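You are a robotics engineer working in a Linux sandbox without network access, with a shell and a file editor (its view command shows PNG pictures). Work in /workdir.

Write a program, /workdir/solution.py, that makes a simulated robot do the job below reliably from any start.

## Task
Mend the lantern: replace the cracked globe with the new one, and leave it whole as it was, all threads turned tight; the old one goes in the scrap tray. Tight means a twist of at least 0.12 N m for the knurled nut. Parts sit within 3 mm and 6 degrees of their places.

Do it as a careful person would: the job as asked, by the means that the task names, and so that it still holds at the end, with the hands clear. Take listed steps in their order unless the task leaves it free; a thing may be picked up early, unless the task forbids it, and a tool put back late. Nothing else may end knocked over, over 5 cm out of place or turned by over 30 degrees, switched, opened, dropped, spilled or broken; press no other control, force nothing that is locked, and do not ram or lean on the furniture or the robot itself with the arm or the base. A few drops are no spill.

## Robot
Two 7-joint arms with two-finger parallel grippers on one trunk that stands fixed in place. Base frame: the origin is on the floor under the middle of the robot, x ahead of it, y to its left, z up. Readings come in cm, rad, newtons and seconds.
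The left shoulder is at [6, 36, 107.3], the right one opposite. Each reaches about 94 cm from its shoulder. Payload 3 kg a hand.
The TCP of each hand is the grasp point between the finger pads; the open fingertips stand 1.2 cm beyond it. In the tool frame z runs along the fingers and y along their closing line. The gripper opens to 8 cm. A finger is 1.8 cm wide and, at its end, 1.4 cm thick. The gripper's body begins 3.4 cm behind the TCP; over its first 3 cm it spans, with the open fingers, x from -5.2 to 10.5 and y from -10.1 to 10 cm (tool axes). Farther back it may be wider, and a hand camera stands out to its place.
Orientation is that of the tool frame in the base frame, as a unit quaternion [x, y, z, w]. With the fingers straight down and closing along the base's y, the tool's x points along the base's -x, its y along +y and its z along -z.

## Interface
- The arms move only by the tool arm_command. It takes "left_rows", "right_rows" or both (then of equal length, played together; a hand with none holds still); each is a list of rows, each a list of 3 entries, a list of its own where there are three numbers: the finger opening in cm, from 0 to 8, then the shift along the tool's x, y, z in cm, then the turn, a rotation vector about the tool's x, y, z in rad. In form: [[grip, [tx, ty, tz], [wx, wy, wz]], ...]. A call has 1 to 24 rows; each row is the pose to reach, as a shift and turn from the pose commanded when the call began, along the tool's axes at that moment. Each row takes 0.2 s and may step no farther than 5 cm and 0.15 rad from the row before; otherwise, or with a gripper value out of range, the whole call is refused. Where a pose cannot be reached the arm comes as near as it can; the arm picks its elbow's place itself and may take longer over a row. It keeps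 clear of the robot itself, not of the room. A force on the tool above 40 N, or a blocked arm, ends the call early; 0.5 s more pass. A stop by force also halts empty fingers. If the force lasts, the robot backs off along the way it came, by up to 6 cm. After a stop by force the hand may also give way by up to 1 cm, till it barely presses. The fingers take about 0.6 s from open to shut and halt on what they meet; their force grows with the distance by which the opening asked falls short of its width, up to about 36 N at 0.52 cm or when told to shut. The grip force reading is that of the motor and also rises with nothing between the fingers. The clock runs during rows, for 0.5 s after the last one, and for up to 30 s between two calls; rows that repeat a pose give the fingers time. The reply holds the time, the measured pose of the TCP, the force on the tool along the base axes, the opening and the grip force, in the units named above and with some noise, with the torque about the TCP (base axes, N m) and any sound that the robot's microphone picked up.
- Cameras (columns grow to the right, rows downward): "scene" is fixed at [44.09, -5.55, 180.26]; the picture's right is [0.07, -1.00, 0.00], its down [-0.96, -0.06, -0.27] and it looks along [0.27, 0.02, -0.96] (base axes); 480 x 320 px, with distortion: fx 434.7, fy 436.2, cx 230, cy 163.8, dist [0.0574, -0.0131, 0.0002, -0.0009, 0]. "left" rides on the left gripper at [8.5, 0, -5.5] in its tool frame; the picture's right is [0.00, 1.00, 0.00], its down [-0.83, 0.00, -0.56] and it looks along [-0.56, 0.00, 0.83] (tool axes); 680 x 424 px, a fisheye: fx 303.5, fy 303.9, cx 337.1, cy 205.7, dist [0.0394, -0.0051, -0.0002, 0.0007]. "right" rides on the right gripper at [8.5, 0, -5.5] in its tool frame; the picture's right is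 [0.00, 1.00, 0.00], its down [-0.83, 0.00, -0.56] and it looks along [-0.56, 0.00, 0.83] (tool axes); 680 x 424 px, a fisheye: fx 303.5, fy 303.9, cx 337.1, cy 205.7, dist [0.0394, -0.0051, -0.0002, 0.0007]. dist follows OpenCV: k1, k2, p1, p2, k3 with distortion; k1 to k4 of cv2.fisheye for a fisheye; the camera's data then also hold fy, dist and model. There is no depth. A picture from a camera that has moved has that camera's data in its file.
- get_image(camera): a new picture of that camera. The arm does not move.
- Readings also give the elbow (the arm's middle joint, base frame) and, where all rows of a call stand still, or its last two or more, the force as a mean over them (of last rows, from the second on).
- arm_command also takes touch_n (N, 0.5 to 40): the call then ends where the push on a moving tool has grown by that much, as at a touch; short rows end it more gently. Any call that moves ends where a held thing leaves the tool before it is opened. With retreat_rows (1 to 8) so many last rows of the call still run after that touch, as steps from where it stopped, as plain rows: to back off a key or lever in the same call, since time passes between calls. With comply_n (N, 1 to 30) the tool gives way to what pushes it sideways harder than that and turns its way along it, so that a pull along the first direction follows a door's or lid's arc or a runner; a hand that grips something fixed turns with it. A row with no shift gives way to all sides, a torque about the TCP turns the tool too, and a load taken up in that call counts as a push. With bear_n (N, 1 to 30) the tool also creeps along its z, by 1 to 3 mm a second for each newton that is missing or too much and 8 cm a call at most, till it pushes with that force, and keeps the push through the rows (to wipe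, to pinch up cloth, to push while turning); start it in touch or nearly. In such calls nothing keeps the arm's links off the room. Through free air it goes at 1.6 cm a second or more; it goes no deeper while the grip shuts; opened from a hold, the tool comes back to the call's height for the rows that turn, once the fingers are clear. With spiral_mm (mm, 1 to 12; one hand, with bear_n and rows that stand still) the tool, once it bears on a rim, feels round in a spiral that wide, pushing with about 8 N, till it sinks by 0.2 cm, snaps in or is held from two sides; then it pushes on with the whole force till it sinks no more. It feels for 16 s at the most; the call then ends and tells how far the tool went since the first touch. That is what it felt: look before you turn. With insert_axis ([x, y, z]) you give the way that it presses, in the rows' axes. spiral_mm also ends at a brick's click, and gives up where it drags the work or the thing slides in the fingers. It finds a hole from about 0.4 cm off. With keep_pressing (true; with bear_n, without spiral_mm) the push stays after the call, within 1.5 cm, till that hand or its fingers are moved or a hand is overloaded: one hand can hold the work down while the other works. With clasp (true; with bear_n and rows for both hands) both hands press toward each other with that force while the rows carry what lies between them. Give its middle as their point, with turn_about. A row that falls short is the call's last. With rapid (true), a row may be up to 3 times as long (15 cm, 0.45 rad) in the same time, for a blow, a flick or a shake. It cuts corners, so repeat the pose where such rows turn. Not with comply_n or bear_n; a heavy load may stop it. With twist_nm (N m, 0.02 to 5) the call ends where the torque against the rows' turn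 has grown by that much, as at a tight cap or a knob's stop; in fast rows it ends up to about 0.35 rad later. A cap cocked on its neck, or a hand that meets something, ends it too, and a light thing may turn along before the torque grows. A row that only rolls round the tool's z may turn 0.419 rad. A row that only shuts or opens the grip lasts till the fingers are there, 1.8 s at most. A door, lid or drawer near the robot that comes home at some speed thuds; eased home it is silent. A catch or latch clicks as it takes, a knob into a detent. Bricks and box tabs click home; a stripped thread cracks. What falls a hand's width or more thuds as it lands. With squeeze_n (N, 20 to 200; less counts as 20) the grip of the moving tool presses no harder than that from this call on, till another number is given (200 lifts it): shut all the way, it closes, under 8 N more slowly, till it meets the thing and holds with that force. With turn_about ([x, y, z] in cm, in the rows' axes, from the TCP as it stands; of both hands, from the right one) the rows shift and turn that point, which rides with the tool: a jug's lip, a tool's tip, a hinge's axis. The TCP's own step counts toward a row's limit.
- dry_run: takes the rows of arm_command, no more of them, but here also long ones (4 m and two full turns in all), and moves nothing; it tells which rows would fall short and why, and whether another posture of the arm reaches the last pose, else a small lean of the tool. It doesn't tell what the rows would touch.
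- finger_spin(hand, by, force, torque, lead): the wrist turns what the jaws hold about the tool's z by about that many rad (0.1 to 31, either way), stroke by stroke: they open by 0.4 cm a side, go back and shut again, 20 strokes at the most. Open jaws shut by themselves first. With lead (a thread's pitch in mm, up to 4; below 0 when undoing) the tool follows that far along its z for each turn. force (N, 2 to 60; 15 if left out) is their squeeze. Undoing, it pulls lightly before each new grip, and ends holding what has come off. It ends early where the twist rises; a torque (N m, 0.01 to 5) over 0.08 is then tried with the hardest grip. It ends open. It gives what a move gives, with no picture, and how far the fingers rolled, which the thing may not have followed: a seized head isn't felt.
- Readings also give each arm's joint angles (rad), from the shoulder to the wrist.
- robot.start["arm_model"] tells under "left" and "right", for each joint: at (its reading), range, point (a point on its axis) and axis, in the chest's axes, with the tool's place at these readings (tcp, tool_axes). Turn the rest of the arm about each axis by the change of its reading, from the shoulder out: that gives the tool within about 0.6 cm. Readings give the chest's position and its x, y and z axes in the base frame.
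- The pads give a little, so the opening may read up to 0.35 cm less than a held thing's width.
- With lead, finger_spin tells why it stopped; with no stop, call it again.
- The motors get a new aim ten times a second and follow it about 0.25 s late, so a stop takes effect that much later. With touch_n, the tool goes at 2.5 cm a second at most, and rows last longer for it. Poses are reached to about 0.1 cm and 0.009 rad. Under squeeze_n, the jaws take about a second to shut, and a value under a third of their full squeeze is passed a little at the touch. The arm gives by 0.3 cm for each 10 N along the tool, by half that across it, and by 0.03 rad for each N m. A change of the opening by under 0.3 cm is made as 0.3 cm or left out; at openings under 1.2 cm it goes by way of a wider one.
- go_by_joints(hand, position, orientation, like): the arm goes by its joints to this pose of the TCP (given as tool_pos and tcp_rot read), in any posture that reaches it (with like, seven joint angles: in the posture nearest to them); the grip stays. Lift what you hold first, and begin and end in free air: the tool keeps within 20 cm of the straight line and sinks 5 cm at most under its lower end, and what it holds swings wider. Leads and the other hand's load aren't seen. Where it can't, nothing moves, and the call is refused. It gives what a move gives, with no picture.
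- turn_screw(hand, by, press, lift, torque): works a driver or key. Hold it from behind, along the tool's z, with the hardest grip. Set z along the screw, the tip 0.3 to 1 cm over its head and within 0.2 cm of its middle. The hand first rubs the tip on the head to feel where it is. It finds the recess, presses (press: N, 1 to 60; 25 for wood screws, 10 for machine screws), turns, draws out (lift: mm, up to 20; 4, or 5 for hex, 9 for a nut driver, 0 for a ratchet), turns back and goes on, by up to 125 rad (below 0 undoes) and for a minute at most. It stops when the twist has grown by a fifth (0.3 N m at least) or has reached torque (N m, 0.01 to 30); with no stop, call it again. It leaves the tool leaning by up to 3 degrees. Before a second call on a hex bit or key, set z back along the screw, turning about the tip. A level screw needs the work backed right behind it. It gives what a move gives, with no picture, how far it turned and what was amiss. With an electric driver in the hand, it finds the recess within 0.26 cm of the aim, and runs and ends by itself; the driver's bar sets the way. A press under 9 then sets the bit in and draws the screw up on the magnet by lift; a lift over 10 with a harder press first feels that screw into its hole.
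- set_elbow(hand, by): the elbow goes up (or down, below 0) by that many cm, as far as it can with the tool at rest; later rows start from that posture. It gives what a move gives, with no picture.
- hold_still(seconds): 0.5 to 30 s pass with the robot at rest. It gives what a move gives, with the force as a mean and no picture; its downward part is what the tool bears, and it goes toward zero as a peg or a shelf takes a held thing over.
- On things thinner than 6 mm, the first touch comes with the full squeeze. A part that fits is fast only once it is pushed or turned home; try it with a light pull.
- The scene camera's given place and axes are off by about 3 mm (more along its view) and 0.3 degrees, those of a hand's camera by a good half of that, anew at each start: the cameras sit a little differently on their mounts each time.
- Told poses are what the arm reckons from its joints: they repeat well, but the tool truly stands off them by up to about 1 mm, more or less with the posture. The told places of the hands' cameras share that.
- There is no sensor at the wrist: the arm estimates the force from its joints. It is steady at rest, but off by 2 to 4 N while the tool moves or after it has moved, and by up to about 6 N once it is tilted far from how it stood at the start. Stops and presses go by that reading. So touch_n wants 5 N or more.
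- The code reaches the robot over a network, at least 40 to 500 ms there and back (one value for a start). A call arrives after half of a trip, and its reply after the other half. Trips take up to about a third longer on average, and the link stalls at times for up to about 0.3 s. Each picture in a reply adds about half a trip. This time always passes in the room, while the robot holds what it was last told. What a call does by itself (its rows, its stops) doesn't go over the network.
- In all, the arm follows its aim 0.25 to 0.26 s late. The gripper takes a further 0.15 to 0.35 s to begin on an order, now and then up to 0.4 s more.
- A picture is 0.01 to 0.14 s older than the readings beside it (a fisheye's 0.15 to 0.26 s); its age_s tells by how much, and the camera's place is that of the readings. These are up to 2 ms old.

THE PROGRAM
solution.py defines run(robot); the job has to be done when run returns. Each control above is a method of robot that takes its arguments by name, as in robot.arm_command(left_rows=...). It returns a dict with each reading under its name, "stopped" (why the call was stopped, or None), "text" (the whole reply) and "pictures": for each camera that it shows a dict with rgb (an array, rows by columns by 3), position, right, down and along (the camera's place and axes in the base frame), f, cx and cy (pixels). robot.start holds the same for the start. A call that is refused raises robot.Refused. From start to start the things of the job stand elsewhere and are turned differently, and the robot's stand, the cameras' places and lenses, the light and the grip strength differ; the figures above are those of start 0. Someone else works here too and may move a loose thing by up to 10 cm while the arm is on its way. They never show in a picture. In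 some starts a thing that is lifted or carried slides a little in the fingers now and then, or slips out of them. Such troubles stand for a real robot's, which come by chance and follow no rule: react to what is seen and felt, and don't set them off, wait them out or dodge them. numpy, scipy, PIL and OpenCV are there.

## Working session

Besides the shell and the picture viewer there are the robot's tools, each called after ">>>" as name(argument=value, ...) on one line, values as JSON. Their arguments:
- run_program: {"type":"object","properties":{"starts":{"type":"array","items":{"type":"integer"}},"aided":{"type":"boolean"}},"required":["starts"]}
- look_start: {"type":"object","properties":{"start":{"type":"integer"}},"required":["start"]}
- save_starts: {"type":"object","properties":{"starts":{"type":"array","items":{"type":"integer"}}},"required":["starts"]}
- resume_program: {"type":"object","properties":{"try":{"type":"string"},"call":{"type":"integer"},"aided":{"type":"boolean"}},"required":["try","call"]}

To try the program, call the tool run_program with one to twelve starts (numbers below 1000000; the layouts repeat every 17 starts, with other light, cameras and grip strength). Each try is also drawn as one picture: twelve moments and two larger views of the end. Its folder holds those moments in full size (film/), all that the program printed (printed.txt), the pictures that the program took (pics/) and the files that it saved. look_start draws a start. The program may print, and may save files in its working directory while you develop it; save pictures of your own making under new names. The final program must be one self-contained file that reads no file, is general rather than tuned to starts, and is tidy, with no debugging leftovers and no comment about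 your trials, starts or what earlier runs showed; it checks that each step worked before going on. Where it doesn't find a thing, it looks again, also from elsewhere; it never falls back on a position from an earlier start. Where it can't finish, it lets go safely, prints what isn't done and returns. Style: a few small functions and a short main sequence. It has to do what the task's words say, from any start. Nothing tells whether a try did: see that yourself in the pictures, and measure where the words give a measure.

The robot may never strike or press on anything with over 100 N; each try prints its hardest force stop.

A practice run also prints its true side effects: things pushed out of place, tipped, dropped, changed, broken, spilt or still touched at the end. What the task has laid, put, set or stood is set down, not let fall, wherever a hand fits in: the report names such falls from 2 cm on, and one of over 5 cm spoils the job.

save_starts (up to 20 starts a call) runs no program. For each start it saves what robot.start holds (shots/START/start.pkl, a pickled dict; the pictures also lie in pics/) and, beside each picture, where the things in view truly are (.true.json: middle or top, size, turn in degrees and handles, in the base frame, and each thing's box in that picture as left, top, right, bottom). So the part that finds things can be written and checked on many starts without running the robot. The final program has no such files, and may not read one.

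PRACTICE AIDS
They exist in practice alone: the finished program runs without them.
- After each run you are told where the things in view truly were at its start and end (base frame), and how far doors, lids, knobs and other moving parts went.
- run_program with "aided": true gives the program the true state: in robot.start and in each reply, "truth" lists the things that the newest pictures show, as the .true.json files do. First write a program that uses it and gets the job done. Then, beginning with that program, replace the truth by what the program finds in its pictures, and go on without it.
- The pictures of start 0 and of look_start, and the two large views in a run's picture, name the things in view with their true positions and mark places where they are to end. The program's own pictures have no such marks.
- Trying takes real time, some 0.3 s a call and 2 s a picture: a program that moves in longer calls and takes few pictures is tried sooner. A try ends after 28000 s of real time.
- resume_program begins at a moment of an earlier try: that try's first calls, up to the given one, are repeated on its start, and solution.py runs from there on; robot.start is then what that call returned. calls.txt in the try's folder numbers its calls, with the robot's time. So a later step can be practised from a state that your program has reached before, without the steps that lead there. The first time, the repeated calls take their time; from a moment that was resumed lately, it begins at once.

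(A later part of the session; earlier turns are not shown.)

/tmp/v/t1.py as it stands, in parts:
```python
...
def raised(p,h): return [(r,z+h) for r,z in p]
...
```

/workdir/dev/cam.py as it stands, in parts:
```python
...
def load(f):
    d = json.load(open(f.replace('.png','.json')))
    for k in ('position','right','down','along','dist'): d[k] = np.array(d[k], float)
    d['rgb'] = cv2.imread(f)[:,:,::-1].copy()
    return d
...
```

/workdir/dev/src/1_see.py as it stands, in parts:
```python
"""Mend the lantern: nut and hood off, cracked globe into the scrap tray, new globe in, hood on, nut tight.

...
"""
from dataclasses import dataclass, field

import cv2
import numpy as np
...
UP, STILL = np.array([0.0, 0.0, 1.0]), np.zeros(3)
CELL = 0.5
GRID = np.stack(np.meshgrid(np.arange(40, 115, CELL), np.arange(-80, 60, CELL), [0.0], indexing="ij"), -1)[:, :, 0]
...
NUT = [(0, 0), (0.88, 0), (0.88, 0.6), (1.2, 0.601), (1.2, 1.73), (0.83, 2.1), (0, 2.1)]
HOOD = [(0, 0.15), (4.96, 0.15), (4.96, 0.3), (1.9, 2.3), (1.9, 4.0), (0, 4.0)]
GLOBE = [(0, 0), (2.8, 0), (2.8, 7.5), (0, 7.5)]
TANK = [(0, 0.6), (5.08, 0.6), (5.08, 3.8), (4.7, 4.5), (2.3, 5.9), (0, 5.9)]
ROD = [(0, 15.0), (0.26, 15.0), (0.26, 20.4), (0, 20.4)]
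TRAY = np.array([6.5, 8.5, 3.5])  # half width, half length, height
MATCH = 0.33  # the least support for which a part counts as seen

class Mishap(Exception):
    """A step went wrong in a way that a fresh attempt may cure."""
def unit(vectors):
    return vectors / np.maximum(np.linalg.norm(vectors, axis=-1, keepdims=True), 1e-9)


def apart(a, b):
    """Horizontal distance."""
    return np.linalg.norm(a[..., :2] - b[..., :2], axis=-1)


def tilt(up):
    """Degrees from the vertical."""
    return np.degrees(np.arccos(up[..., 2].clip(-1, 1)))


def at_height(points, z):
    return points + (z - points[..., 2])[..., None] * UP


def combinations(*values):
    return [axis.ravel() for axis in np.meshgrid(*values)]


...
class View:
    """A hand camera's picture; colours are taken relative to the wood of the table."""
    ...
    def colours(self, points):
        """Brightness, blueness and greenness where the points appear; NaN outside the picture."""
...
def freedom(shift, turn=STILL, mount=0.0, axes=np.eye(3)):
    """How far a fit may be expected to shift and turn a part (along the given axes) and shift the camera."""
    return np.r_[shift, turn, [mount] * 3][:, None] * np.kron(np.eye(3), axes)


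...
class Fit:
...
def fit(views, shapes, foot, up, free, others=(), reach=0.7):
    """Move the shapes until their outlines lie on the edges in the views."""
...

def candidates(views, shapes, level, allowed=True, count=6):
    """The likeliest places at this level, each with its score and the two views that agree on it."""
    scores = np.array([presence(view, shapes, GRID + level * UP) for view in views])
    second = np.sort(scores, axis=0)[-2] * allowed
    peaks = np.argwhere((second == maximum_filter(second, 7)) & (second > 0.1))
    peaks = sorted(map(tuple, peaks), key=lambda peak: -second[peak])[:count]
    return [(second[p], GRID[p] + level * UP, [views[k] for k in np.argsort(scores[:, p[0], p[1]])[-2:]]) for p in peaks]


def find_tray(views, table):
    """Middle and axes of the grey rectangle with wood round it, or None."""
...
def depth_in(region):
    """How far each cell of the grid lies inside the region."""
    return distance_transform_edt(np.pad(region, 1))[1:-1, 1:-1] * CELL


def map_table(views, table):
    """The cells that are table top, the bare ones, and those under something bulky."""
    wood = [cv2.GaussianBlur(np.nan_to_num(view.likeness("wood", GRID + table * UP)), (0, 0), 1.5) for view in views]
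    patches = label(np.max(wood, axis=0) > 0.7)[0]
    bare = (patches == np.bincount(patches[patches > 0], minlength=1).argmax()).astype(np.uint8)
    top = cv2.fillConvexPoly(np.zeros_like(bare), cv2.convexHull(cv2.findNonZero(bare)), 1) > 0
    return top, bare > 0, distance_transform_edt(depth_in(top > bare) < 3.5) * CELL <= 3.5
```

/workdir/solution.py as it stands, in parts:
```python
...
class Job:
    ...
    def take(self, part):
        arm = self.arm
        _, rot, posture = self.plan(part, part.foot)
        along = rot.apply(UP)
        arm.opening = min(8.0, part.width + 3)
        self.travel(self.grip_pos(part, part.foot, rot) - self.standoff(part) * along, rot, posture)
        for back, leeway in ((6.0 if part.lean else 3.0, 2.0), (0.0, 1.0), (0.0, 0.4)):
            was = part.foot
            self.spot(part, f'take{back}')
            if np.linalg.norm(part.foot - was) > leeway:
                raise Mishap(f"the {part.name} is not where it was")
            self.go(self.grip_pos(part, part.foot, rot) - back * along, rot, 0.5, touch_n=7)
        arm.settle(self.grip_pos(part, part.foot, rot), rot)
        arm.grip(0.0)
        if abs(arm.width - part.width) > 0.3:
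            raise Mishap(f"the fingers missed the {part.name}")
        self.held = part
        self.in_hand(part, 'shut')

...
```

```bash
cd /workdir; python3 - <<'E'
s=open('dev/src/1_see.py').read()
s=s.replace("allowed=True, count=6):","allowed=True, count=12):")
open('dev/src/1_see.py','w').write(s)
E
cat > dev/src/2_move.py <<'E'


# ---------------------------------------------------------------- moving

CLEAR = 29.0  # height above the table at which the hand and its load pass over everything
LOWEST = 1.65  # height above the table at which the fingertips just clear it
HEADINGS, LEANS = np.arange(-90.0, 211.0, 10.0), np.arange(-45.0, 46.0, 15.0)
# Balls (x, y, z, radius) in the tool frame round the gripper's body, its camera and the wrist.
HAND = [(0, side * y, z, r) for side in (1, -1) for y, z, r in [(8, -5.6, 2.5), (4, -5.6, 2.5), (7, -9, 3), (2.5, -9, 3)]]
HAND += [(-4, 0, -6, 2.5), (8.9, 0, -6.3, 2.4), (5.5, 0, -8.5, 2), (0, 0, -13, 4.6), (0, 0, -17, 5), (0, 0, -21, 5.5)]
# Posts (x, y, top, radius) round the lantern's tank, gallery, burner, rod and valve knob.
LANTERN = [(0, 0, 4.2, 5.4), (0, 0, 5.3, 4.3), (0, 0, 9.6, 3.6), (0, 0, 14.5, 2), (0, 0, 20.5, 0.4), (-4.6, 0, 8.5, 1.5)]


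def tool_axes(heading, lean=0.0):
    """Fingers down, leaning toward the heading; both in degrees."""
    return Rot.from_euler("ZY", np.stack(np.broadcast_arrays(heading, 180.0 - lean), axis=-1), degrees=True)


class Arm:
    """One arm: its latest readings, its moves and its kinematics."""

    def __init__(self, robot, side):
        self.robot, self.side, self.opening, self.mount = robot, side, 8.0, STILL
        self.note(robot.start)
        model, chest = robot.start["arm_model"][side], np.array(robot.start["chest axes"])
        self.home, self.limits = np.array(model["at"]), np.array(model["range"]).T
        self.points = np.array(model["point"] + [model["tcp"]]) @ chest + robot.start["chest position"]
        self.axes = np.array(model["axis"]) @ chest
        self.home_rot = Rot.from_matrix((np.array(model["tool_axes"]) @ chest).T)
        picture, ahead = robot.start["pictures"][side], at_height(GRID[40:90, 70:200], self.points[0, 2] - 33)
        self.wood = np.nanmedian(View(picture).colours(ahead), axis=(0, 1))
        self.first_view = View(picture, self.wood)

    def note(self, reply):
        self.pos = np.array(reply[f"{self.side}_tool_pos"])
        self.rot = Rot.from_quat(reply[f"{self.side}_tcp_rot"])
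        self.width = reply[f"{self.side}_width"]
        self.joints = np.array(reply[f"{self.side}_joint angles"])
        return reply["stopped"]

    def look(self):
        return View(self.robot.get_image(camera=self.side)["pictures"][self.side], self.wood, self.mount)

    def play(self, steps, **options):
        rows = [[self.opening, shift.tolist(), turn.tolist()] for shift, turn in steps]
        return self.note(self.robot.arm_command(**{f"{self.side}_rows": rows}, **options))

    def move(self, pos, rot=None, step=4.0, **options):
        """Go straight to the pose; returns why the arm stopped early, if it did."""
        rot = self.rot if rot is None else rot
        for _ in range(4):
            shift, turn = self.rot.inv().apply(pos - self.pos), (self.rot.inv() * rot).as_rotvec()
            count = int(max(np.linalg.norm(shift) / step, np.linalg.norm(turn) / 0.14)) + 1
            stopped = self.play([(shift * k / count, turn * k / count) for k in range(1, min(count, 24) + 1)], **options)
            if stopped or count <= 24:
                return stopped

    def is_at(self, pos, rot):
        return np.linalg.norm(pos - self.pos) < 0.7 and (self.rot.inv() * rot).magnitude() < 0.06

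    def settle(self, pos, rot):
        for _ in range(3):
            if np.linalg.norm(pos - self.pos) < 0.04 or self.move(pos, rot, 0.5):
                break

    def grip(self, opening):
        self.opening = float(opening)
        self.play([(STILL, STILL)])

    def roll(self, angle, step=0.3, wait=0, **options):
        count = int(abs(angle) / step) + 1
        return self.play([(STILL, angle * max(k, 0) / count * UP) for k in range(1 - wait, count + 1)], **options)

    def forward(self, joints):
        turn, shift, points, axes = Rot.identity(len(joints)), np.zeros((len(joints), 3)), [], []
        for k in range(7):
            points.append(turn.apply(self.points[k]) + shift)
            axes.append(turn.apply(self.axes[k]))
            step = Rot.from_rotvec(axes[k] * (joints[:, [k]] - self.home[k]))
            turn, shift = step * turn, step.apply(shift - points[k]) + points[k]
        return turn.apply(self.points[7]) + shift, turn * self.home_rot, np.stack(points, 1), np.stack(axes, 1)

    def solve(self, pos, rot, joints=None):
        """For many poses at once: joint angles, whether they reach, and where the joints then are."""
        if joints is None:
            joints = np.tile([0.0, 0.5, 0.0, 1.5, 0.0, 0.6, 0.0], (len(pos), 1))
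            joints[:, 0] = -np.arctan2(*(pos - self.points[0]).T[1::-1])
            joints[:, 6] = 1.9 - (1.9 - np.arctan2(*rot.apply([0, 1, 0]).T[:2])) % (2 * np.pi)
        for _ in range(50):
            tcp, tool, points, axes = self.forward(joints)
            miss = np.hstack([(pos - tcp) / 30, (rot * tool.inv()).as_rotvec()])
            slopes = np.concatenate([np.cross(axes, tcp[:, None] - points) / 30, axes], axis=2)
            step = (slopes @ np.linalg.solve(slopes.transpose(0, 2, 1) @ slopes + 0.003 * np.eye(6), miss[..., None]))[..., 0]
            step /= np.maximum(1, np.abs(step).max(axis=1, keepdims=True) / 0.3)
            joints = np.clip(joints + step, self.limits[0] + 0.1, self.limits[1] - 0.1)
        return joints, 30 * np.linalg.norm(miss, axis=1) < 0.05, points


def clearance(pos, rot, opening, joint_points, posts):
    """For many poses: the room between hand or forearm and the posts, and their lowest height."""
    fingers = [(0, side * (opening / 2 + y), z, r) for side in (1, -1) for y, z, r in [(0.7, 0.2, 1.2), (2.3, -2.2, 1.8)]]
    hand, elbow, wrist = np.array(fingers + HAND), joint_points[:, 3], joint_points[:, 4]
    balls = np.stack([pos + rot.apply(ball) for ball in hand[:, :3]] + list(np.linspace(wrist, elbow, 7)[:3]), 1)
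    radii = np.r_[hand[:, 3], 6, 6, 6.5]
    gaps = [np.hypot((apart(balls, post) - post[3]).clip(0), (balls[..., 2] - post[2]).clip(0)) for post in posts]
    return (np.min(gaps, axis=0) - radii).min(axis=1), (balls[..., 2] - radii).min(axis=1)
E
cat > dev/src/3_job.py <<'E'


# ---------------------------------------------------------------- the parts and where they are

@dataclass(eq=False)
class Part:
    name: str
    tint: str
    profile: list
    seat: float  # height of its foot above the table when it sits on the lantern
    grip: float  # height of the grasp above its foot
    width: float  # what the fingers read on it
    lean: float  # of the hand that takes it to and from the lantern
    pauses: tuple  # heights above the seat at which the aim is corrected
    rests: tuple  # tilts at which it can lie on the table
    pose: Fit = None

    def __post_init__(self):
        self.radius, self.height = np.max(self.profile, axis=0)
        self.shapes = [(self.tint, self.profile)]
        self.standoff, self.opening = 8 + self.lean / 7.5, min(8.0, self.width + 2.6)

    def middle(self):
        return self.pose.foot + self.height / 2 * self.pose.up

    def underside(self, up):
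        """Height of the lowest point above the foot when the part's axis points this way."""
        return np.min([z * up[..., 2] - r * np.sin(np.radians(tilt(up))) for r, z in self.profile], axis=0)


class Bench:
    """What is known of the table and the things on it."""

    def __init__(self):
        self.nut = Part("nut", "brass", NUT, 19.6, 1.65, 2.4, 0, (3.0, 1.6), (0, 62, 90, 139, 180))
        self.hood = Part("hood", "blue", HOOD, 15.6, 3.7, 3.75, 0, (5.8,), (0,))
        self.old = Part("cracked globe", "soot", GLOBE, 8.9, 6.3, 5.7, 45, (), (0, 90))
        self.new = Part("new globe", "glass", GLOBE, 8.9, 6.3, 5.7, 45, (12.5, 6.5, 2.0), (0, 90))
        self.parts = self.nut, self.hood, self.old, self.new
        self.table = self.lantern = self.tray = self.held = self.top = self.bare = self.bulky = None

    def seat(self, part):
        return self.lantern + part.seat * UP

    def loose(self, besides=None):
        return [part for part in self.parts if part.pose and part is not self.held and part is not besides]

    def on_lantern(self, part):
        return part in self.loose() and part.pose.foot[2] > self.table + 7 and apart(part.pose.foot, self.lantern) < 4

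    def beyond_tray(self, points):
        """Distance outside the tray's rim; below zero inside."""
        middle, axes = self.tray
        return (np.abs((points - middle) @ axes[:2].T) - TRAY[:2]).max(axis=-1)

    def solids(self, besides=None):
        """The shapes that may hide a part."""
        parts = [(p.tint, p.profile, p.pose.foot, p.pose.up) for p in self.parts if p.pose and p is not besides]
        return parts + [("blue", TANK, self.lantern, UP)]

    def posts(self, besides=None):
        """Posts (x, y, top, radius) round all that the hand has to miss."""
        at_lantern = besides is not None and (besides is self.held or self.on_lantern(besides))
        cells = at_height(GRID, self.table)
        rim = cells[np.abs(self.beyond_tray(cells) + 0.3) < CELL / 2][::2]
        tall = self.bulky & (depth_in(self.bulky) < 1) & (self.beyond_tray(cells) > 4.5)
        posts = [np.r_[point + TRAY[2] * UP, 0.4] for point in rim] + [np.r_[point + 24 * UP, 0.5] for point in cells[tall][::4]]
        for part in self.loose(besides):
            if not (at_lantern and self.on_lantern(part)):
                posts.append(np.r_[part.middle() + part.height / 2 * UP, part.radius + tilt(part.pose.up).clip(0, 90) / 90])
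        return posts if at_lantern else posts + list(np.r_[self.lantern, 0] + LANTERN)

    def free_spots(self, shoulder):
        """The best places to put a part down, and what each costs: roomy, near the lantern and within reach."""
        room = np.minimum(depth_in(self.bare), apart(GRID, self.lantern) - 6)
        for part in self.loose():
            room = np.minimum(room, apart(GRID, part.middle()) - part.radius)
        cost = (14 - room).clip(0) + apart(GRID, self.lantern) / 8 + (apart(GRID, shoulder) - 74).clip(0)
        cost = np.where(room > 7, cost, np.inf)[::6, ::6].ravel()
        best = np.argsort(cost)[:6]
        return at_height(GRID[::6, ::6].reshape(-1, 3)[best], self.table), cost[best]

    def tray_spots(self):
        middle, axes = self.tray
        spots = np.transpose(combinations([-2, 0, 2], [-3, 0, 3], 0.4))
        return middle + spots @ axes, apart(spots, STILL)

    def find_lantern(self, views, free=(1, 1, 0.05)):
        """Fit the lantern, with what sits on it, to the views; search the table if it has gone from its place."""
        seated = [part for part in self.parts if self.on_lantern(part)]
        shapes = [("blue", TANK), ("brass", ROD)] + [
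            (part.tint, raised(part.profile, part.seat)) for part in seated if part is self.hood]
        others = [solid for solid in self.solids() if solid[1] not in (TANK, HOOD) or self.held is self.hood]
        pose = fit(views, shapes, self.lantern, UP, freedom(free), [solid for solid in others if solid[1] is not TANK])
        if pose.support < MATCH:
            fits = [fit(two, shapes, foot, UP, freedom(free), reach=1.0)
                    for _, foot, two in candidates(views, shapes[:1], self.table, self.top, 4)]
            pose = max(fits + [pose], key=lambda each: each.support)
        if pose.support < MATCH:
            raise Mishap("the lantern is not to be seen")
        for part in seated:
            part.pose.foot = part.pose.foot + pose.foot - self.lantern
        self.lantern = pose.foot

    def guesses(self, part, views):
        """Where the part may be, on the lantern or on the table, the likeliest first."""
        others = self.solids(part)
        fits = [fit(views, part.shapes, self.seat(part) + high * UP, UP, freedom([0.3, 0.3, 1]), others) for high in (0, 2)]
        allowed = self.top & ~self.bulky & (apart(GRID, self.lantern) > 4)
        for _, foot, two in candidates(views, part.shapes, self.table, allowed | (self.beyond_tray(GRID) < 0)):
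            fits.append(fit(two, part.shapes, foot, UP, freedom([1, 1, 0.1]), others, reach=1.0))
        return sorted((each for each in fits if each.support > 0.6 * MATCH), key=lambda each: -each.support)

    def resting_pose(self, part, views, middle):
        """The best of all the ways in which the part can lie there."""
        others = self.solids(part)
        if middle[2] > self.table + 7:
            return fit(views, part.shapes, middle - part.height / 2 * UP, UP, freedom([0.3, 0.3, 1], [0.05, 0.05, 0]), others)
        level, fits = self.table + 0.4 * (self.beyond_tray(middle) < 0), []
        for rest in part.rests:
            for azimuth in range(0, 360, 45) if rest % 180 else [0]:
                up = Rot.from_euler("ZY", [azimuth, rest], degrees=True).apply(UP)
                foot = at_height(middle - part.height / 2 * up, level - part.underside(up))
                fits.append(fit(views, part.shapes, foot, up, freedom([1, 1, 0.1], [0, 0, 0.5]), others))
        return max(fits, key=lambda pose: pose.support * self.right_way_round(part, views, pose) - 0.02 * pose.up[0])

    def right_way_round(self, part, views, pose):
        """The nut is closed on top and shows a dark bore in its foot."""
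        for view in views if part is self.nut else ():
            facing = unit(view.eye - pose.foot) @ pose.up
            end = pose.foot + (facing > 0) * part.height * pose.up
            if abs(facing) > 0.6 and (view.colours(end[None])[0, 0] < -1.2) != (facing < 0):
                return False
        return True


# ---------------------------------------------------------------- the work

class Job(Bench):
    def __init__(self, robot):
        super().__init__()
        self.robot, self.arm, self.left = robot, Arm(robot, "right"), Arm(robot, "left")
        self.hold = self.held_width = None  # the held part's pose in the tool frame, and the opening on it

    def choose(self, pos, rot, cost, back, opening, posts):
        """The cheapest pose that the arm reaches with room to spare: there, on the way in and overhead."""
        joints = None
        for at in (pos, pos - back * rot.apply(UP), at_height(pos, np.maximum(pos[:, 2], self.table + CLEAR))):
            joints, reached, points = self.arm.solve(at, rot, joints)
            room, lowest = clearance(at, rot, opening, points, posts)
            cost = np.where(reached & (room > 0.5) & (lowest > self.table + 0.1), cost, np.inf) + (4 - room).clip(0) ** 2 / 3
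            cost += 4 * (0.1 - joints[:, 5]).clip(0) + 4 * (0.8 - joints[:, 3]).clip(0)
        best = np.argmin(cost)
        if np.isinf(cost[best]):
            raise Mishap("there is no free way for the hand")
        return best, joints[best]

    def go(self, pos, rot=None, step=4.0, **options):
        rot = self.arm.rot if rot is None else rot
        stopped = self.arm.move(pos, rot, step, **options)
        self.check_hold()
        if stopped or not self.arm.is_at(pos, rot):
            raise Mishap(stopped or "the arm fell short")

    def check_hold(self):
        if self.held and self.arm.width < self.held_width - 0.7:
            part, self.held = self.held, None
            raise Mishap(f"the {part.name} slipped out of the fingers")

    def travel(self, pos, rot, posture=None):
        """Go to the pose over the top of everything."""
        arm, ceiling = self.arm, self.table + CLEAR
        over = at_height(pos, max(pos[2], ceiling))
        if arm.pos[2] < ceiling - 1:
            self.go(at_height(arm.pos, ceiling))
        posture = arm.solve(over[None], rot, None if posture is None else posture[None])[0][0]
        if abs(arm.joints[6] - posture[6]) < 2.8 and arm.move(over, rot):
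            self.check_hold()
        if not arm.is_at(over, rot) or np.abs(arm.joints - posture)[3:].max() > 0.7:
            arm.move(at_height(arm.pos, ceiling + 5))
            arm.note(self.robot.go_by_joints(hand=arm.side, position=at_height(pos, ceiling + 5).tolist(),
                                             orientation=rot.as_quat().tolist(), like=posture.tolist()))
        if not arm.is_at(pos, rot):
            self.go(pos, rot)
        self.check_hold()

    # ------------------------------------------------------------ looking

    def overviews(self, middle):
        """A growing list of views of the table, from one place after another."""
        views = []
        for x, y, heading in ((-12, 10, 5), (-14, -12, -5), (-16, 26, 0), (-14, -32, 0), (4, -22, 50), (-2, 14, -60)):
            self.travel(middle + (x, y, CLEAR + 4), tool_axes(heading, 10))
            views.append(self.arm.look())
            if len(views) > 1:
                yield views

    def close_views(self, part, point):
        """Views of the point from three sides."""
        heading, lean = combinations(HEADINGS, [0, 15, 30])
        rot, cost, views = tool_axes(heading, lean), np.abs(heading) / 90 + np.abs(lean - 15) / 30, []
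        pos = point - (7 + 2.5 * part.radius) * rot.apply(UP)
        for _ in range(3):
            best, posture = self.choose(pos, rot, cost, 0, self.arm.opening, self.posts() + [np.r_[point + 4 * UP, 4]])
            self.travel(pos[best], rot[best], posture)
            views.append(self.arm.look())
            cost = cost + 10 * np.exp(-(((heading - heading[best]) / 50) ** 2))
        return views

    def side_views(self, part, rot, posture=None):
        """Views of the lantern from the left and the right of the way down to the part's seat."""
        views = []
        for side in (9, -9):
            self.travel(at_height(self.lantern + rot.apply([0, side, -4]), self.table + CLEAR), rot, posture)
            views.append(self.arm.look())
        if self.held:
            self.in_hand(views[-1])
        self.find_lantern(views)
        return views

    def locate(self, part):
        """Search for the part unless it is known where it is."""
        tried = []
        for views in self.overviews(self.lantern) if part.pose is None else ():
            self.find_lantern(views)
            for guess in self.guesses(part, views):
                if all(np.linalg.norm(guess.foot - foot) > 2.5 for foot in tried):
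                    tried.append(guess.foot)
                    middle = guess.foot + part.height / 2 * UP
                    pose = self.resting_pose(part, self.close_views(part, middle), middle)
                    if pose.support > MATCH:
                        part.pose = pose
                        return
        if part.pose is None:
            raise Mishap(f"the {part.name} is not to be seen")

    def track(self, part, leeway):
        """Take a fresh look at a part that should be where it was."""
        was, views = part.pose, [self.arm.look()]
        pose = fit(views, part.shapes, was.foot, was.up, freedom([0.5, 0.5, 0.05], [0, 0, 0.05]), self.solids(part))
        if pose.support < MATCH or apart(pose.foot, was.foot) > leeway or not self.right_way_round(part, views, pose):
            raise Mishap(f"the {part.name} is not where it was")
        part.pose = pose

    def in_hand(self, view=None):
        """See how the held part sits in the fingers."""
        arm, part, views = self.arm, self.held, [view or self.arm.look()]
        foot, up = arm.pos + arm.rot.apply(self.hold.foot), arm.rot.apply(self.hold.up)
        part.pose = pose = fit(views, part.shapes, foot, up, freedom([0.3] * 3, [0.04] * 3))
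        if pose.support < MATCH:
            raise Mishap(f"the {part.name} is not to be seen in the fingers")
        self.hold = Fit(arm.rot.inv().apply(pose.foot - arm.pos), arm.rot.inv().apply(pose.up))

    def survey(self):
        """Find the lantern, gauge the camera against it, and map the table with the tray and the new globe."""
        arm, whole = self.arm, [("blue", raised(HOOD, self.hood.seat)), ("brass", raised(NUT, self.nut.seat)), ("blue", TANK)]
        views, shoulder = [arm.first_view, self.left.first_view], arm.points[0]
        self.left.move(self.left.points[0] + (36, 2, 6), tool_axes(-25, 20))
        self.table = shoulder[2] - 26
        for more in chain([[]], self.overviews(at_height(shoulder + (64, 20, 0), self.table))):
            guesses = [guess for z in shoulder[2] - np.arange(26, 41, 1.5) for guess in candidates(views + more, whole, z, count=1)]
            fits = [fit(two, whole, foot, UP, freedom([1, 1, 1]), reach=1.0) for _, foot, two in guesses]
            pose = max(fits, key=lambda each: each.support, default=Fit(STILL, UP))
            if pose.support > MATCH:
                break
        else:
            raise Mishap("the lantern is not to be seen")
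        self.table, arm.mount, views = pose.foot[2], STILL, []
        for heading, lean, back in ((-50, 0, 11), (40, 0, 9), (130, 0, 11), (30, 20, 14), (-20, 45, 16)):
            rot = tool_axes(heading, lean)
            self.travel(pose.foot + 20 * UP - back * rot.apply(UP), rot)
            views.append(arm.look())
        for reach in (0.7, 0.4):
            pose = fit(views, whole, pose.foot, UP, freedom([1, 1, 1], mount=0.2), reach=reach)
        if pose.support < MATCH:
            raise Mishap("the lantern is not where it was")
        self.lantern, self.table, arm.mount = pose.foot, pose.foot[2], pose.mount
        for part in (self.nut, self.hood, self.old):
            part.pose = Fit(self.seat(part), UP)
        for more in self.overviews(self.lantern):
            self.tray = find_tray(more, self.table)
            if self.tray:
                self.top, self.bare, self.bulky = map_table(views + more, self.table)
                self.bulky &= apart(GRID, self.lantern) > 8
                return
        raise Mishap("the scrap tray is not to be seen")

    # ------------------------------------------------------------ handling

    def grasp_point(self, part, rot):
        pos = part.pose.foot + part.grip * part.pose.up - part.lean / 150 * rot.apply(UP)
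        return at_height(pos, np.maximum(pos[..., 2], self.table + LOWEST + 0.4 * (self.beyond_tray(pos) < 0)))

    def grasp(self, part):
        """Shut the fingers on the part: in the grip that suits the lantern, or else in one that can stand it up."""
        arm, up = self.arm, part.pose.up
        turned = np.degrees(np.arctan2(up[1], up[0])) % 10 * (tilt(up) > 20)
        heading, lean = combinations(HEADINGS + turned, [part.lean] if self.on_lantern(part) else LEANS)
        rot = tool_axes(heading, lean)
        held_up = rot.inv().apply(up)
        skew, tilts = np.abs(held_up[:, 1]), np.array([tilt(tool_axes(0, each).apply(held_up)) for each in LEANS])
        widths = part.width * np.sqrt(1 - skew.clip(0, 1) ** 2) + part.height * skew
        cost = (np.abs(heading) / 45) ** 2 / 2 + tilts.min(axis=0) / 2 + 20 * np.minimum(skew, 1 - skew)
        cost += 25 * (tilts[LEANS == part.lean][0] > 10) + np.where(widths < part.opening - 1, 0, np.inf)
        best, posture = self.choose(self.grasp_point(part, rot), rot, cost, part.standoff, part.opening, self.posts(part))
        rot, arm.opening = rot[best], part.opening
        self.travel(self.grasp_point(part, rot) - part.standoff * rot.apply(UP), rot, posture)
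        for back, leeway in ((0.4 * part.standoff, 2.0), (0.0, 1.0), (0.0, 0.7)):
            self.track(part, leeway)
            self.go(self.grasp_point(part, rot) - back * rot.apply(UP), rot, 0.5, touch_n=7)
        arm.settle(self.grasp_point(part, rot), rot)
        self.hold = Fit(arm.rot.inv().apply(part.pose.foot - arm.pos), arm.rot.inv().apply(part.pose.up))
        arm.grip(0)
        if not min(part.width, part.height) - 0.5 < arm.width < widths[best] + 0.5:
            raise Mishap(f"the fingers missed the {part.name}")

    def take(self, part):
        self.locate(part)
        threaded = part is self.nut and self.on_lantern(part)
        self.grasp(part)
        if threaded:
            self.unscrew()
        self.held, self.held_width = part, self.arm.width
        self.go(self.arm.pos + 1.5 * UP, step=0.5)
        self.go(at_height(self.arm.pos, self.table + CLEAR), step=2.0)
        self.in_hand()

    def fetch(self, part):
        """End up holding the part in the grip that suits the lantern, by way of the table if need be."""
        for _ in range(6):
            if not self.held:
                self.take(part)
            if tilt(tool_axes(0, part.lean).apply(self.hold.up)) < 3.5:
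                return
            self.put(part, *self.free_spots(self.arm.points[0]))
        raise Mishap(f"the {part.name} will not stand upright")

    def let_go(self, part):
        self.held = None
        self.arm.grip(part.opening)
        self.arm.move(self.arm.pos - part.standoff * self.arm.rot.apply(UP), step=2.0)

    def put(self, part, spots, cost, check=None):
        """Set the held part down on one of the spots, as upright as the hand can bring it."""
        spot, heading, lean = combinations(range(len(spots)), HEADINGS[::2], LEANS)
        rot = tool_axes(heading, lean)

        def tool_point(rot, spot):
            foot, up = rot.apply(self.hold.foot), rot.apply(self.hold.up)
            return at_height(spot - foot, spot[..., 2] + np.maximum(LOWEST, -foot[..., 2] - part.underside(up)))

        up = rot.apply(self.hold.up)
        cost = cost[spot] + np.abs(heading - 10) / 30 + tilt(up) / 2 + (tilt(up) > 25) * (25 + 10 * unit(up * (1, 1, 0))[:, 0])
        best, posture = self.choose(tool_point(rot, spots[spot]), rot, cost, part.standoff, part.opening, self.posts())
        rot, spot = rot[best], spots[spot[best]]
        self.travel(at_height(tool_point(rot, spot), self.table + CLEAR), rot, posture)
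        if check:
            check(spot)
        self.go(tool_point(rot, spot) + 4.5 * UP, rot, 2.0)
        self.in_hand()
        pos = tool_point(rot, spot)
        self.go(pos + 1.2 * UP, rot, 0.5, touch_n=7)
        touched = self.arm.move(pos - 0.7 * UP, rot, 0.15, touch_n=5)
        self.check_hold()
        if not touched or self.arm.pos[2] > pos[2] + 0.7:
            raise Mishap(f"the {part.name} did not meet the table")
        self.let_go(part)
        part.pose = Fit(spot, UP) if tilt(up[best]) < 25 else None
        if part.pose:
            self.track(part, 1.5)

    def insert(self, part):
        """Lower the held part along the rod until it sits."""
        arm, rot = self.arm, tool_axes(HEADINGS, part.lean)
        cost = ((HEADINGS - 100 * (part is self.nut)) / 45) ** 2
        best, posture = self.choose(self.seat(part) - rot.apply(self.hold.foot), rot, cost, part.standoff, part.opening, self.posts(part))
        rot = rot[best]
        self.side_views(part, rot, posture)
        self.travel(at_height(self.seat(part) - rot.apply(self.hold.foot), self.table + CLEAR), rot, posture)
        for height in part.pauses + part.pauses[-1:]:
            self.in_hand()
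            pos = self.seat(part) - rot.apply(self.hold.foot)
            self.go(pos + height * UP, rot, 0.5, touch_n=6)
            arm.settle(pos + height * UP, rot)
        proud = 1.2 if part is self.nut else 0.35
        touched = arm.move(pos - 0.8 * UP, rot, 0.25, touch_n=5)
        if arm.pos[2] > pos[2] + proud:
            arm.play([(STILL, STILL)] * 6, bear_n=4, spiral_mm=5, insert_axis=arm.rot.inv().apply(-UP).tolist())
        self.check_hold()
        self.in_hand()
        if not touched or part.pose.foot[2] > self.seat(part)[2] + proud:
            raise Mishap(f"the {part.name} did not go home")

    def comes_free(self):
        """Pull lightly at the nut: does it follow the hand while the hood stays behind?"""
        arm, hood = self.arm, self.hood
        start, before = arm.pos, fit([arm.look()], hood.shapes, hood.pose.foot, UP, freedom([0.5, 0.5, 0.05]))
        if not arm.move(start + 0.7 * UP, step=0.06, touch_n=5):
            after = fit([arm.look()], hood.shapes, before.foot, UP, freedom([0.05, 0.05, 0.5]))
            if after.foot[2] - before.foot[2] < 0.25:
                return True
        arm.move(start, step=0.3)
        return False

    def pressed_roll(self, angle):
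        """Turn the nut while pressing on it, so that the lantern does not turn along."""
        self.arm.roll(angle, 0.065, wait=6, bear_n=10)

    def unscrew(self):
        """Undo the nut stroke by stroke, and end up holding it."""
        arm, pos, (low, high) = self.arm, self.arm.pos, self.arm.limits[:, 6]
        self.pressed_roll(-0.8)
        for _ in range(14):
            arm.move(pos - 0.08 * UP)
            stroke = arm.joints[6] - low - 0.45
            if arm.roll(-stroke) or arm.width < self.nut.width - 0.5:
                raise Mishap("the nut does not turn freely")
            if self.comes_free():
                return
            pos = pos + PITCH * stroke / (2 * np.pi) * UP
            arm.grip(self.nut.width + 1.4)
            arm.roll(high - 0.4 - arm.joints[6])
            arm.settle(pos, arm.rot)
            arm.grip(0)
        raise Mishap("the nut does not come off")

    def spin_until(self, angle, torque):
        """Turn the nut clockwise; true if it resists with that twist."""
        stopped = self.arm.note(self.robot.finger_spin(hand=self.arm.side, by=angle, lead=10 * PITCH, torque=torque))
        if stopped and "twist" not in stopped:
            raise Mishap(stopped)
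        return bool(stopped)

    def screw_down(self):
        """Start the held nut on its thread and run it down onto the hood."""
        arm = self.arm
        arm.roll(arm.limits[1, 6] - 0.5 - arm.joints[6])
        if self.comes_free():
            raise Mishap("the nut has not caught its thread")
        self.held = None
        if not any(self.spin_until(31, 0.09) for _ in range(5)):
            raise Mishap("the nut does not get down to the hood")

    def sits_right(self, part):
        """Look from two sides whether the part is level on its seat."""
        if not self.on_lantern(part):
            return False
        views = self.side_views(part, tool_axes(0, 20))
        pose = fit(views, part.shapes, self.seat(part), UP, freedom([0.3, 0.3, 0.5], [0.03, 0.03, 0]), self.solids(part))
        part.pose = pose if pose.support > MATCH else None
        return bool(part.pose) and np.abs(pose.foot - self.seat(part)).max() < 0.4 and tilt(pose.up) < 5

    # ------------------------------------------------------------ the steps; each may be begun again after a mishap

    def park(self, part):
        self.locate(part)
        if self.on_lantern(part):
            self.take(part)
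        if self.held:
            self.put(part, *self.free_spots(self.arm.points[0]))

    def scrap(self, part):
        def check_tray(spot):
            self.tray = find_tray([self.left.look()], self.table) or self.tray
            if self.beyond_tray(spot) > -3:
                raise Mishap("the scrap tray is not where it was")

        self.locate(part)
        if self.held or self.beyond_tray(part.middle()) > -2:
            self.fetch(part)
            self.put(part, *self.tray_spots(), check_tray)
            check_tray(part.middle())

    def install(self, part):
        self.locate(part)
        if not self.sits_right(part):
            self.fetch(part)
            self.insert(part)
            if part is self.nut:
                self.screw_down()
            self.let_go(part)
            if not self.sits_right(part):
                raise Mishap(f"the {part.name} does not sit right")

    def tighten(self, nut):
        self.locate(nut)
        self.grasp(nut)
        self.pressed_roll(1.1)
        if not self.spin_until(0.2, 0.14):
            raise Mishap("the nut is still loose")
        self.let_go(nut)

    def attempt(self, step, *parts):
        """Do the step; after a mishap, draw back, look afresh and begin it again."""
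        for _ in range(6):
            try:
                step(*parts)
                return True
            except (Mishap, self.robot.Refused) as mishap:
                print(f"{step.__name__}: {mishap}")
            for part in () if self.held else parts:
                self.let_go(part)
                part.pose = None
        return False

    def withdraw(self):
        """Lay down whatever is still held, and take the hand away from the work."""
        if self.held:
            self.attempt(self.park, self.held)
        if self.lantern is not None:
            self.attempt(lambda: self.travel(self.lantern + (-18, -14, CLEAR + 6), tool_axes(20, 15)))


def run(robot):
    job = Job(robot)
    steps = [("find the lantern and the scrap tray", job.survey),
             ("find the new globe", job.locate, job.new),
             ("take the nut off", job.park, job.nut),
             ("take the hood off", job.park, job.hood),
             ("put the cracked globe in the scrap tray", job.scrap, job.old),
             ("put the new globe in", job.install, job.new),
             ("put the hood back", job.install, job.hood),
             ("screw the nut on", job.install, job.nut),
             ("tighten the nut", job.tighten, job.nut)]
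    while steps and job.attempt(*steps[0][1:]):
        steps.pop(0)
    job.withdraw()
    print("Not done: " + "; ".join(step[0] for step in steps) if steps else "The lantern is mended.")
E
python3 - <<'E'
s=open('/workdir/dev/src/1_see.py').read()
s=s.replace("from dataclasses import dataclass, field\n","from dataclasses import dataclass, field\nfrom itertools import chain\n")
s=s.replace("MATCH = 0.33","PITCH = 0.1  # of the nut's thread\nMATCH = 0.33")
s=s.replace('''def combinations(''','''def raised(profile, height):
    return [(r, z + height) for r, z in profile]


def combinations(''')
open('/workdir/dev/src/1_see.py','w').write(s)
E
cat > dev/aid2.py <<'E'


import json, sys, builtins, time, traceback
NAMES = {'cracked globe': 'cracked globe', 'new globe': 'new globe', 'hood': 'lantern hood', 'nut': 'knurled nut'}
np.set_printoptions(precision=2, suppress=True, linewidth=250)
def print(*a):
    with open('out.txt', 'a') as f: builtins.print(f'{P.n}', *a, file=f)
def _where(k=2):
    f, out = sys._getframe(k), []
    while f:
        if f.f_code.co_name not in ('<lambda>', '<genexpr>', 'call', 'attempt', 'run', '_run', 'look', 'play', 'wrapped') and 'self' in f.f_locals: out.append(f.f_code.co_name)
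        f = f.f_back
    return '/'.join(out[::-1])
class Proxy:
    def __init__(s, robot):
        s.r, s.start, s.Refused, s.n, s.T, s.job, s.t, s.force = robot, robot.start, robot.Refused, 0, {}, None, 0, None
        s.eat(robot.start)
    def eat(s, r):
        for t in r.get('truth') or []:
            if 'centre' in t: s.T[t['name']] = t
        s.t = r.get('time', s.t); s.force = r.get('right_force', s.force)
    def __getattr__(s, name):
        def call(**kw):
            r = getattr(s.r, name)(**kw); s.n += 1; s.eat(r)
            if r.get('stopped') and 'as was asked' not in r['stopped']: print('STOP', _where(), r['stopped'][:150])
            snd = [l for l in r['text'].split('\n') if 'sound' in l.lower() or 'heard' in l.lower()]
            if snd: print('SOUND', _where(), snd)
            if name == 'go_by_joints': print('by joints', _where(), np.array(kw['position']), s.job.arm.joints, np.array(kw['like']))
            if name == 'finger_spin': print('spin', r.get('fingers rolled'), r['right_tool_pos'], _state())
            if kw.get('spiral_mm'): print('SPIRAL', s.job.arm.pos, r['right_tool_pos'])
            if name == 'get_image' and s.T:
                a = s.job.arm
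                with open('log.jsonl', 'a') as f:
                    f.write(json.dumps(dict(n=s.n, cam=kw['camera'], tag=_where(), held=s.job.held and s.job.held.name, pos=a.pos.tolist(), rot=a.rot.as_quat().tolist(), width=a.width, T=s.T)) + '\n')
            return r
        return call
def _state():
    if 'gas lantern' not in P.T: return ''
    L, N = P.T['gas lantern'], P.T['knurled nut']
    return f"L {L['centre']} {L['yaw']} {L['tilt']} N {N['centre']} {(N['yaw'] - L['yaw']) % 360} {N['tilt']}"
def _err(part, pose):
    if not pose: return 'none'
    m = pose.foot + part.height / 2 * pose.up; t = P.T.get(NAMES[part.name])
    return f"{m} tilt {tilt(pose.up):.1f} sup {pose.support:.2f}" + (f" err {m - t['centre']} true tilt {t['tilt']}" if t else '')
def _after(name, f):
    old = getattr(Job, name)
    def wrapped(self, *a, **k):
        r = old(self, *a, **k); f(self, r, *a); return r
    wrapped.__name__ = name; setattr(Job, name, wrapped)
def _hl(rot):
    y, z = rot.apply([0, 1, 0]), rot.apply(UP); h = np.arctan2(-y[0], y[1])
    return round(np.degrees(h)), round(np.degrees(np.arctan2(z[:2] @ [np.cos(h), np.sin(h)], -z[2])))
_after('track', lambda j, r, p, l: print('track', p.name, _err(p, p.pose)))
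_after('in_hand', lambda j, r, *a: print('in_hand', _where(3).split('/')[-1], j.held.name, _err(j.held, j.held.pose), j.hold.foot))
_after('resting_pose', lambda j, r, p, v, m: print('resting', p.name, m, '->', _err(p, r), r.up))
_after('guesses', lambda j, r, p, v: print('guesses', p.name, len(v), [(g.foot.round(1).tolist(), round(float(g.support), 2)) for g in r[:4]]))
_after('choose', lambda j, r, pos, rot, *a: print('choose', _where(3).split('/')[-1], pos[r[0]], _hl(rot[r[0]]), r[1]))
_after('find_lantern', lambda j, r, *a: print('lantern', j.lantern, 'err', j.lantern[:2] - P.T['gas lantern']['centre'][:2] if 'gas lantern' in P.T else ''))
_after('survey', lambda j, r: print('survey', j.lantern, j.arm.mount, j.tray[0], _state()))
_after('comes_free', lambda j, r: print('free', r, j.arm.pos, P.force, _state()))
_after('pressed_roll', lambda j, r, a: print('pressed', a, _state()))
_after('sits_right', lambda j, r, p: r is not None and p.pose and j.on_lantern(p) and print('sits', p.name, r, p.pose.foot - j.seat(p), _err(p, p.pose)))
_after('let_go', lambda j, r, p: print(f'let_go [{P.t:.0f}]', p.name))
_init = Job.__init__
def _new_init(job, robot):
    _init(job, robot); robot.job = job
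Job.__init__ = _new_init
_run = run
def run(robot):
    global P
    P = Proxy(robot); t = time.process_time()
    try: _run(P)
    except Exception: print('CRASH', traceback.format_exc())
    print('END', P.t, 'cpu', round(time.process_time() - t), {n[:12]: (t['centre'], t.get('yaw'), t.get('tilt')) for n, t in P.T.items()})
E
cat > dev/build.sh <<'E'
#!/bin/sh
cd /workdir; cat dev/src/1_see.py dev/src/2_move.py dev/src/3_job.py "$@" > solution.py; python3 -c "import ast;ast.parse(open('solution.py').read())"; wc -l solution.py
E
chmod +x dev/build.sh; dev/build.sh dev/aid2.py; python3 - <<'E'
import pickle
s=pickle.load(open('/workdir/shots/0/start.pkl','rb')); print(s.keys(), s['pictures'].keys(), {k:type(v) for k,v in s['pictures']['left'].items()})
E
```

```text
945 solution.py
dict_keys(['stopped', 'text', 'time', 'left_tool_pos', 'left_tcp_rot', 'left_force', 'left_torque', 'left_width', 'left_grasp_force', 'left_joint angles', 'left_elbow', 'right_tool_pos', 'right_tcp_rot', 'right_force', 'right_torque', 'right_width', 'right_grasp_force', 'right_joint angles', 'right_elbow', 'chest position', 'chest axes', 'pictures', 'arm_model']) dict_keys(['scene', 'right', 'left']) {'position': <class 'numpy.ndarray'>, 'right': <class 'numpy.ndarray'>, 'down': <class 'numpy.ndarray'>, 'along': <class 'numpy.ndarray'>, 'f': <class 'float'>, 'cx': <class 'float'>, 'cy': <class 'float'>, 'fy': <class 'float'>, 'dist': <class 'numpy.ndarray'>, 'model': <class 'str'>, 'age_s': <class 'float'>, 'rgb': <class 'numpy.ndarray'>}
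```

>>> run_program(starts=[1], aided=true)

```text
start 1: the program ran to its end; ended at 205 s after 112 calls; force stops 0; side effects: none; picture: runs/015_start1/film.png
truly, at the start (base frame, cm): new globe middle [74.3, 1.4, 77.7], turned -31.0 degrees; lantern hood middle [73.0, -14.0, 91.6], turned -90.0 degrees; knurled nut middle [73.0, -14.0, 94.7], turned -90.0 degrees; cracked globe middle [73.0, -14.0, 86.6], turned -90.0 degrees; scrap tray top [73.0, 22.0, 74.4], turned -90.0 degrees; gas lantern valve knob middle [68.4, -14.0, 81.2], turned to 0.0 degrees (shut 0.0, open 180.0); gas lantern middle [73.0, -14.0, 84.2], turned -90.0 degrees; scrap tray middle [73.0, 22.0, 75.7], turned -90.0 degrees
truly, at the end (base frame, cm): new globe middle [74.3, 1.4, 77.7], turned -31.0 degrees; lantern hood middle [73.0, -14.0, 91.6], turned -90.0 degrees; knurled nut middle [73.0, -14.0, 94.7], turned -90.0 degrees; cracked globe middle [73.0, -14.0, 86.6], turned -90.0 degrees; scrap tray top [73.0, 22.0, 74.4], turned -90.0 degrees; gas lantern valve knob middle [68.4, -14.0, 81.2], turned to 0.0 degrees (shut 0.0, open 180.0); gas lantern middle [73.0, -14.0, 84.2], turned -90.0 degrees
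truly, parts that move: gas lantern valve knob turns from 0 (shut) to 180 (open) degrees: 0 at the start, 0 to 0 on the way, 0 at the end
```

```bash
cd /workdir; cut -c1-200 runs/015_start1/out.txt | head -70
```

```text
15 survey [ 73.02 -14.09  73.81] [-0.06  0.1   0.05] [73.   22.   73.81] L [73.0, -14.0, 84.2] -90.0 0 N [73.0, -14.0, 94.7] 0.0 0
19 lantern [ 72.95 -14.05  73.81] err [-0.05 -0.05]
19 guesses new globe 2 [([74.3, 1.5, 73.8], 0.45), ([72.9, -14.0, 82.5], 0.26), ([112.5, -60.4, 73.8], 0.25)]
19 choose close_views [70.92  2.74 91.09] (-20, 15) [ 0.37  0.63  0.29  1.33 -0.44  1.08  1.13]
22 choose close_views [74.33  1.5  91.57] (110, 0) [ 0.37  0.92  0.29  0.79 -0.23  1.45 -1.35]
26 choose close_views [72.52  4.64 91.09] (-60, 15) [ 0.51  0.95  0.24  0.74 -0.46  1.51  1.74]
28 locate: it found no way there; nothing moved
30 let_go [59] new globe
34 lantern [ 72.96 -14.04  73.81] err [-0.04 -0.04]
34 guesses new globe 2 [([74.3, 1.5, 73.8], 0.42), ([74.6, -15.9, 73.8], 0.4), ([72.9, -14.1, 82.5], 0.21), ([107.6, -56.4, 73.8], 0.2)]
34 choose close_views [70.93  2.73 91.09] (-20, 15) [ 0.37  0.63  0.29  1.33 -0.43  1.08  1.13]
37 choose close_views [74.33  1.49 91.56] (110, 0) [ 0.37  0.92  0.29  0.79 -0.23  1.45 -1.35]
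41 choose close_views [72.52  4.63 91.09] (-60, 15) [ 0.51  0.95  0.24  0.74 -0.46  1.51  1.74]
43 locate: it found no way there; nothing moved
45 let_go [88] new globe
49 lantern [ 72.97 -14.03  73.8 ] err [-0.03 -0.03]
49 guesses new globe 2 [([74.4, 1.5, 73.8], 0.44), ([75.0, -15.9, 73.8], 0.28), ([112.0, -59.9, 73.8], 0.25), ([114.4, 52.6, 73.8], 0.25)]
49 choose close_views [70.99  2.75 91.09] (-20, 15) [ 0.37  0.64  0.29  1.33 -0.43  1.08  1.13]
52 choose close_views [74.4   1.52 91.56] (110, 0) [ 0.37  0.93  0.29  0.78 -0.23  1.46 -1.35]
56 choose close_views [72.58  4.65 91.09] (-60, 15) [ 0.51  0.96  0.24  0.73 -0.46  1.51  1.74]
58 locate: it found no way there; nothing moved
60 let_go [117] new globe
64 lantern [ 72.98 -14.03  73.79] err [-0.02 -0.03]
64 guesses new globe 2 [([74.3, 1.5, 73.8], 0.47), ([73.0, -14.0, 82.4], 0.24), ([114.2, 52.2, 73.8], 0.23)]
64 choose close_views [70.94  2.76 91.09] (-20, 15) [ 0.37  0.64  0.29  1.33 -0.44  1.08  1.13]
67 choose close_views [74.35  1.52 91.57] (110, 0) [ 0.37  0.93  0.29  0.78 -0.23  1.45 -1.35]
71 choose close_views [72.53  4.66 91.09] (-60, 15) [ 0.51  0.95  0.24  0.73 -0.46  1.51  1.74]
73 locate: it found no way there; nothing moved
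75 let_go [145] new globe
79 lantern [ 73.01 -14.03  73.8 ] err [ 0.01 -0.03]
79 guesses new globe 2 [([74.4, 1.5, 73.8], 0.46), ([112.7, -60.4, 73.8], 0.26), ([79.7, -15.1, 73.8], 0.25), ([73.0, -14.1, 82.4], 0.22)]
79 choose close_views [71.02  2.77 91.09] (-20, 15) [ 0.37  0.64  0.29  1.32 -0.43  1.08  1.13]
82 choose close_views [74.42  1.53 91.57] (110, 0) [ 0.37  0.93  0.28  0.77 -0.23  1.46 -1.35]
86 choose close_views [72.61  4.66 91.09] (-60, 15) [ 0.51  0.96  0.24  0.72 -0.46  1.52  1.74]
88 locate: it found no way there; nothing moved
90 let_go [173] new globe
94 lantern [ 72.93 -14.02  73.79] err [-0.07 -0.02]
94 guesses new globe 2 [([74.3, 1.5, 73.8], 0.44), ([77.6, -13.2, 73.8], 0.28), ([114.4, 52.6, 73.8], 0.24), ([72.9, -14.1, 82.4], 0.22)]
94 choose close_views [70.91  2.73 91.09] (-20, 15) [ 0.37  0.63  0.29  1.33 -0.43  1.08  1.13]
97 choose close_views [74.31  1.49 91.57] (110, 0) [ 0.37  0.92  0.29  0.79 -0.23  1.45 -1.35]
101 choose close_views [72.5   4.62 91.09] (-60, 15) [ 0.51  0.95  0.24  0.74 -0.46  1.51  1.74]
103 locate: it found no way there; nothing moved
105 let_go [200] new globe
106 Not done: find the new globe; take the nut off; take the hood off; put the cracked globe in the scrap tray; put the new globe in; put the hood back; screw the nut on; tighten the nut
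106 END 204.4 cpu 12 {'new globe': ([74.3, 1.4, 77.7], -31.0, 0), 'lantern hood': ([73.0, -14.0, 91.6], -90.0, 0), 'knurled nut': ([73.0, -14.0, 94.7], -90.0, 0), 'cracked glob': ([73.0, -14.0, 86.6],
```

```bash
cd /workdir; python3 - <<'E'
s=open('dev/src/3_job.py').read()
def rep(a,b):
    global s
    assert s.count(a)==1,(s.count(a),a); s=s.replace(a,b)
rep('''        if abs(arm.joints[6] - posture[6]) < 2.8 and arm.move(over, rot):
            self.check_hold()
        if not arm.is_at(over, rot) or np.abs(arm.joints - posture)[3:].max() > 0.7:
            arm.move(at_height(arm.pos, ceiling + 5))
            arm.note(self.robot.go_by_joints(hand=arm.side, position=at_height(pos, ceiling + 5).tolist(),
                                             orientation=rot.as_quat().tolist(), like=posture.tolist()))
        if not arm.is_at(pos, rot):
            self.go(pos, rot)
        self.check_hold()
''','''        if abs(posture[6] - arm.joints[6]) > 2.4:
            arm.roll((posture[6] - arm.joints[6]) / 2)
        arm.move(over, rot)
        self.check_hold()
        if not arm.is_at(over, rot) or np.abs(arm.joints - posture)[4:].max() > 1.2:
            arm.change_posture(at_height(arm.points[0] + (48, 0, 0), ceiling + 3), rot, posture)
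            self.go(over, rot)
        if not arm.is_at(pos, rot):
            self.go(pos, rot)
''')
rep('''    def solids(self, besides=None):
        """The shapes that may hide a part."""
        parts = [(p.tint, p.profile, p.pose.foot, p.pose.up) for p in self.parts if p.pose and p is not besides]
        return parts + [("blue", TANK, self.lantern, UP)]
''','''    def solids(self, besides=None):
        """The shapes that may hide a part, the lantern's tank first."""
        parts = [(p.tint, p.profile, p.pose.foot, p.pose.up) for p in self.parts if p.pose and p is not besides]
        return [("blue", TANK, self.lantern, UP)] + parts
''')
rep('''        shapes = [("blue", TANK), ("brass", ROD)] + [
            (part.tint, raised(part.profile, part.seat)) for part in seated if part is self.hood]
        others = [solid for solid in self.solids() if solid[1] not in (TANK, HOOD) or self.held is self.hood]
        pose = fit(views, shapes, self.lantern, UP, freedom(free), [solid for solid in others if solid[1] is not TANK])
        if pose.support < MATCH:
''','''        shapes, free = [("blue", TANK), ("brass", ROD)], freedom([1, 1, 0.02])
        pose = fit(views, shapes, self.lantern, UP, free, self.solids()[1:])
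        if pose.support < MATCH:
''')
rep("def find_lantern(self, views, free=(1, 1, 0.05)):","def find_lantern(self, views):")
rep('''            fits = [fit(two, shapes, foot, UP, freedom(free), reach=1.0)''','''            fits = [fit(two, shapes[:1], foot, UP, free, reach=1.0)''')
rep('''        allowed = self.top & ~self.bulky & (apart(GRID, self.lantern) > 4)
        for _, foot, two in candidates(views, part.shapes, self.table, allowed | (self.beyond_tray(GRID) < 0)):
            fits.append(fit(two, part.shapes, foot, UP, freedom([1, 1, 0.1]), others, reach=1.0))
''','''        allowed = self.top & (~self.bulky | (self.beyond_tray(GRID) < 4)) & (apart(GRID, self.lantern) > 5)
        for _, foot, two in candidates(views, part.shapes, self.table, allowed & (GRID[..., 0] < 105)):
            pose = fit(two, part.shapes, foot, UP, freedom([1, 1, 0.1]), others, reach=1.0)
            fits += [pose] * (apart(pose.foot, self.lantern) > 4 + part.radius)
''')
rep('''                    pose = self.resting_pose(part, self.close_views(part, middle), middle)
                    if pose.support > MATCH:
                        part.pose = pose
                        return
''','''                    with suppress(Mishap):
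                        pose = self.resting_pose(part, self.close_views(part, middle), middle)
                        if pose.support > MATCH:
                            part.pose = pose
                            return
''')
s=s.replace("fits += [pose] * (apart(pose.foot, self.lantern) > 4 + part.radius)","if apart(pose.foot, self.lantern) > 4 + part.radius:\n                fits.append(pose)")
open('dev/src/3_job.py','w').write(s)
s=open('dev/src/2_move.py').read()
rep('''    def forward(self''','''    def change_posture(self, pos, rot, like):
        """At a place in free air, swing by the joints into a posture like the given one."""
        self.move(pos)
        like = self.solve(pos[None], rot, like[None])[0][0]
        self.note(self.robot.go_by_joints(hand=self.side, position=pos.tolist(), orientation=rot.as_quat().tolist(), like=like.tolist()))

    def forward(self''')
open('dev/src/2_move.py','w').write(s)
s=open('dev/src/1_see.py').read()
rep("from dataclasses","from contextlib import suppress\nfrom dataclasses")
open('dev/src/1_see.py','w').write(s)
E
dev/build.sh dev/aid2.py
```

```text
953 solution.py
```

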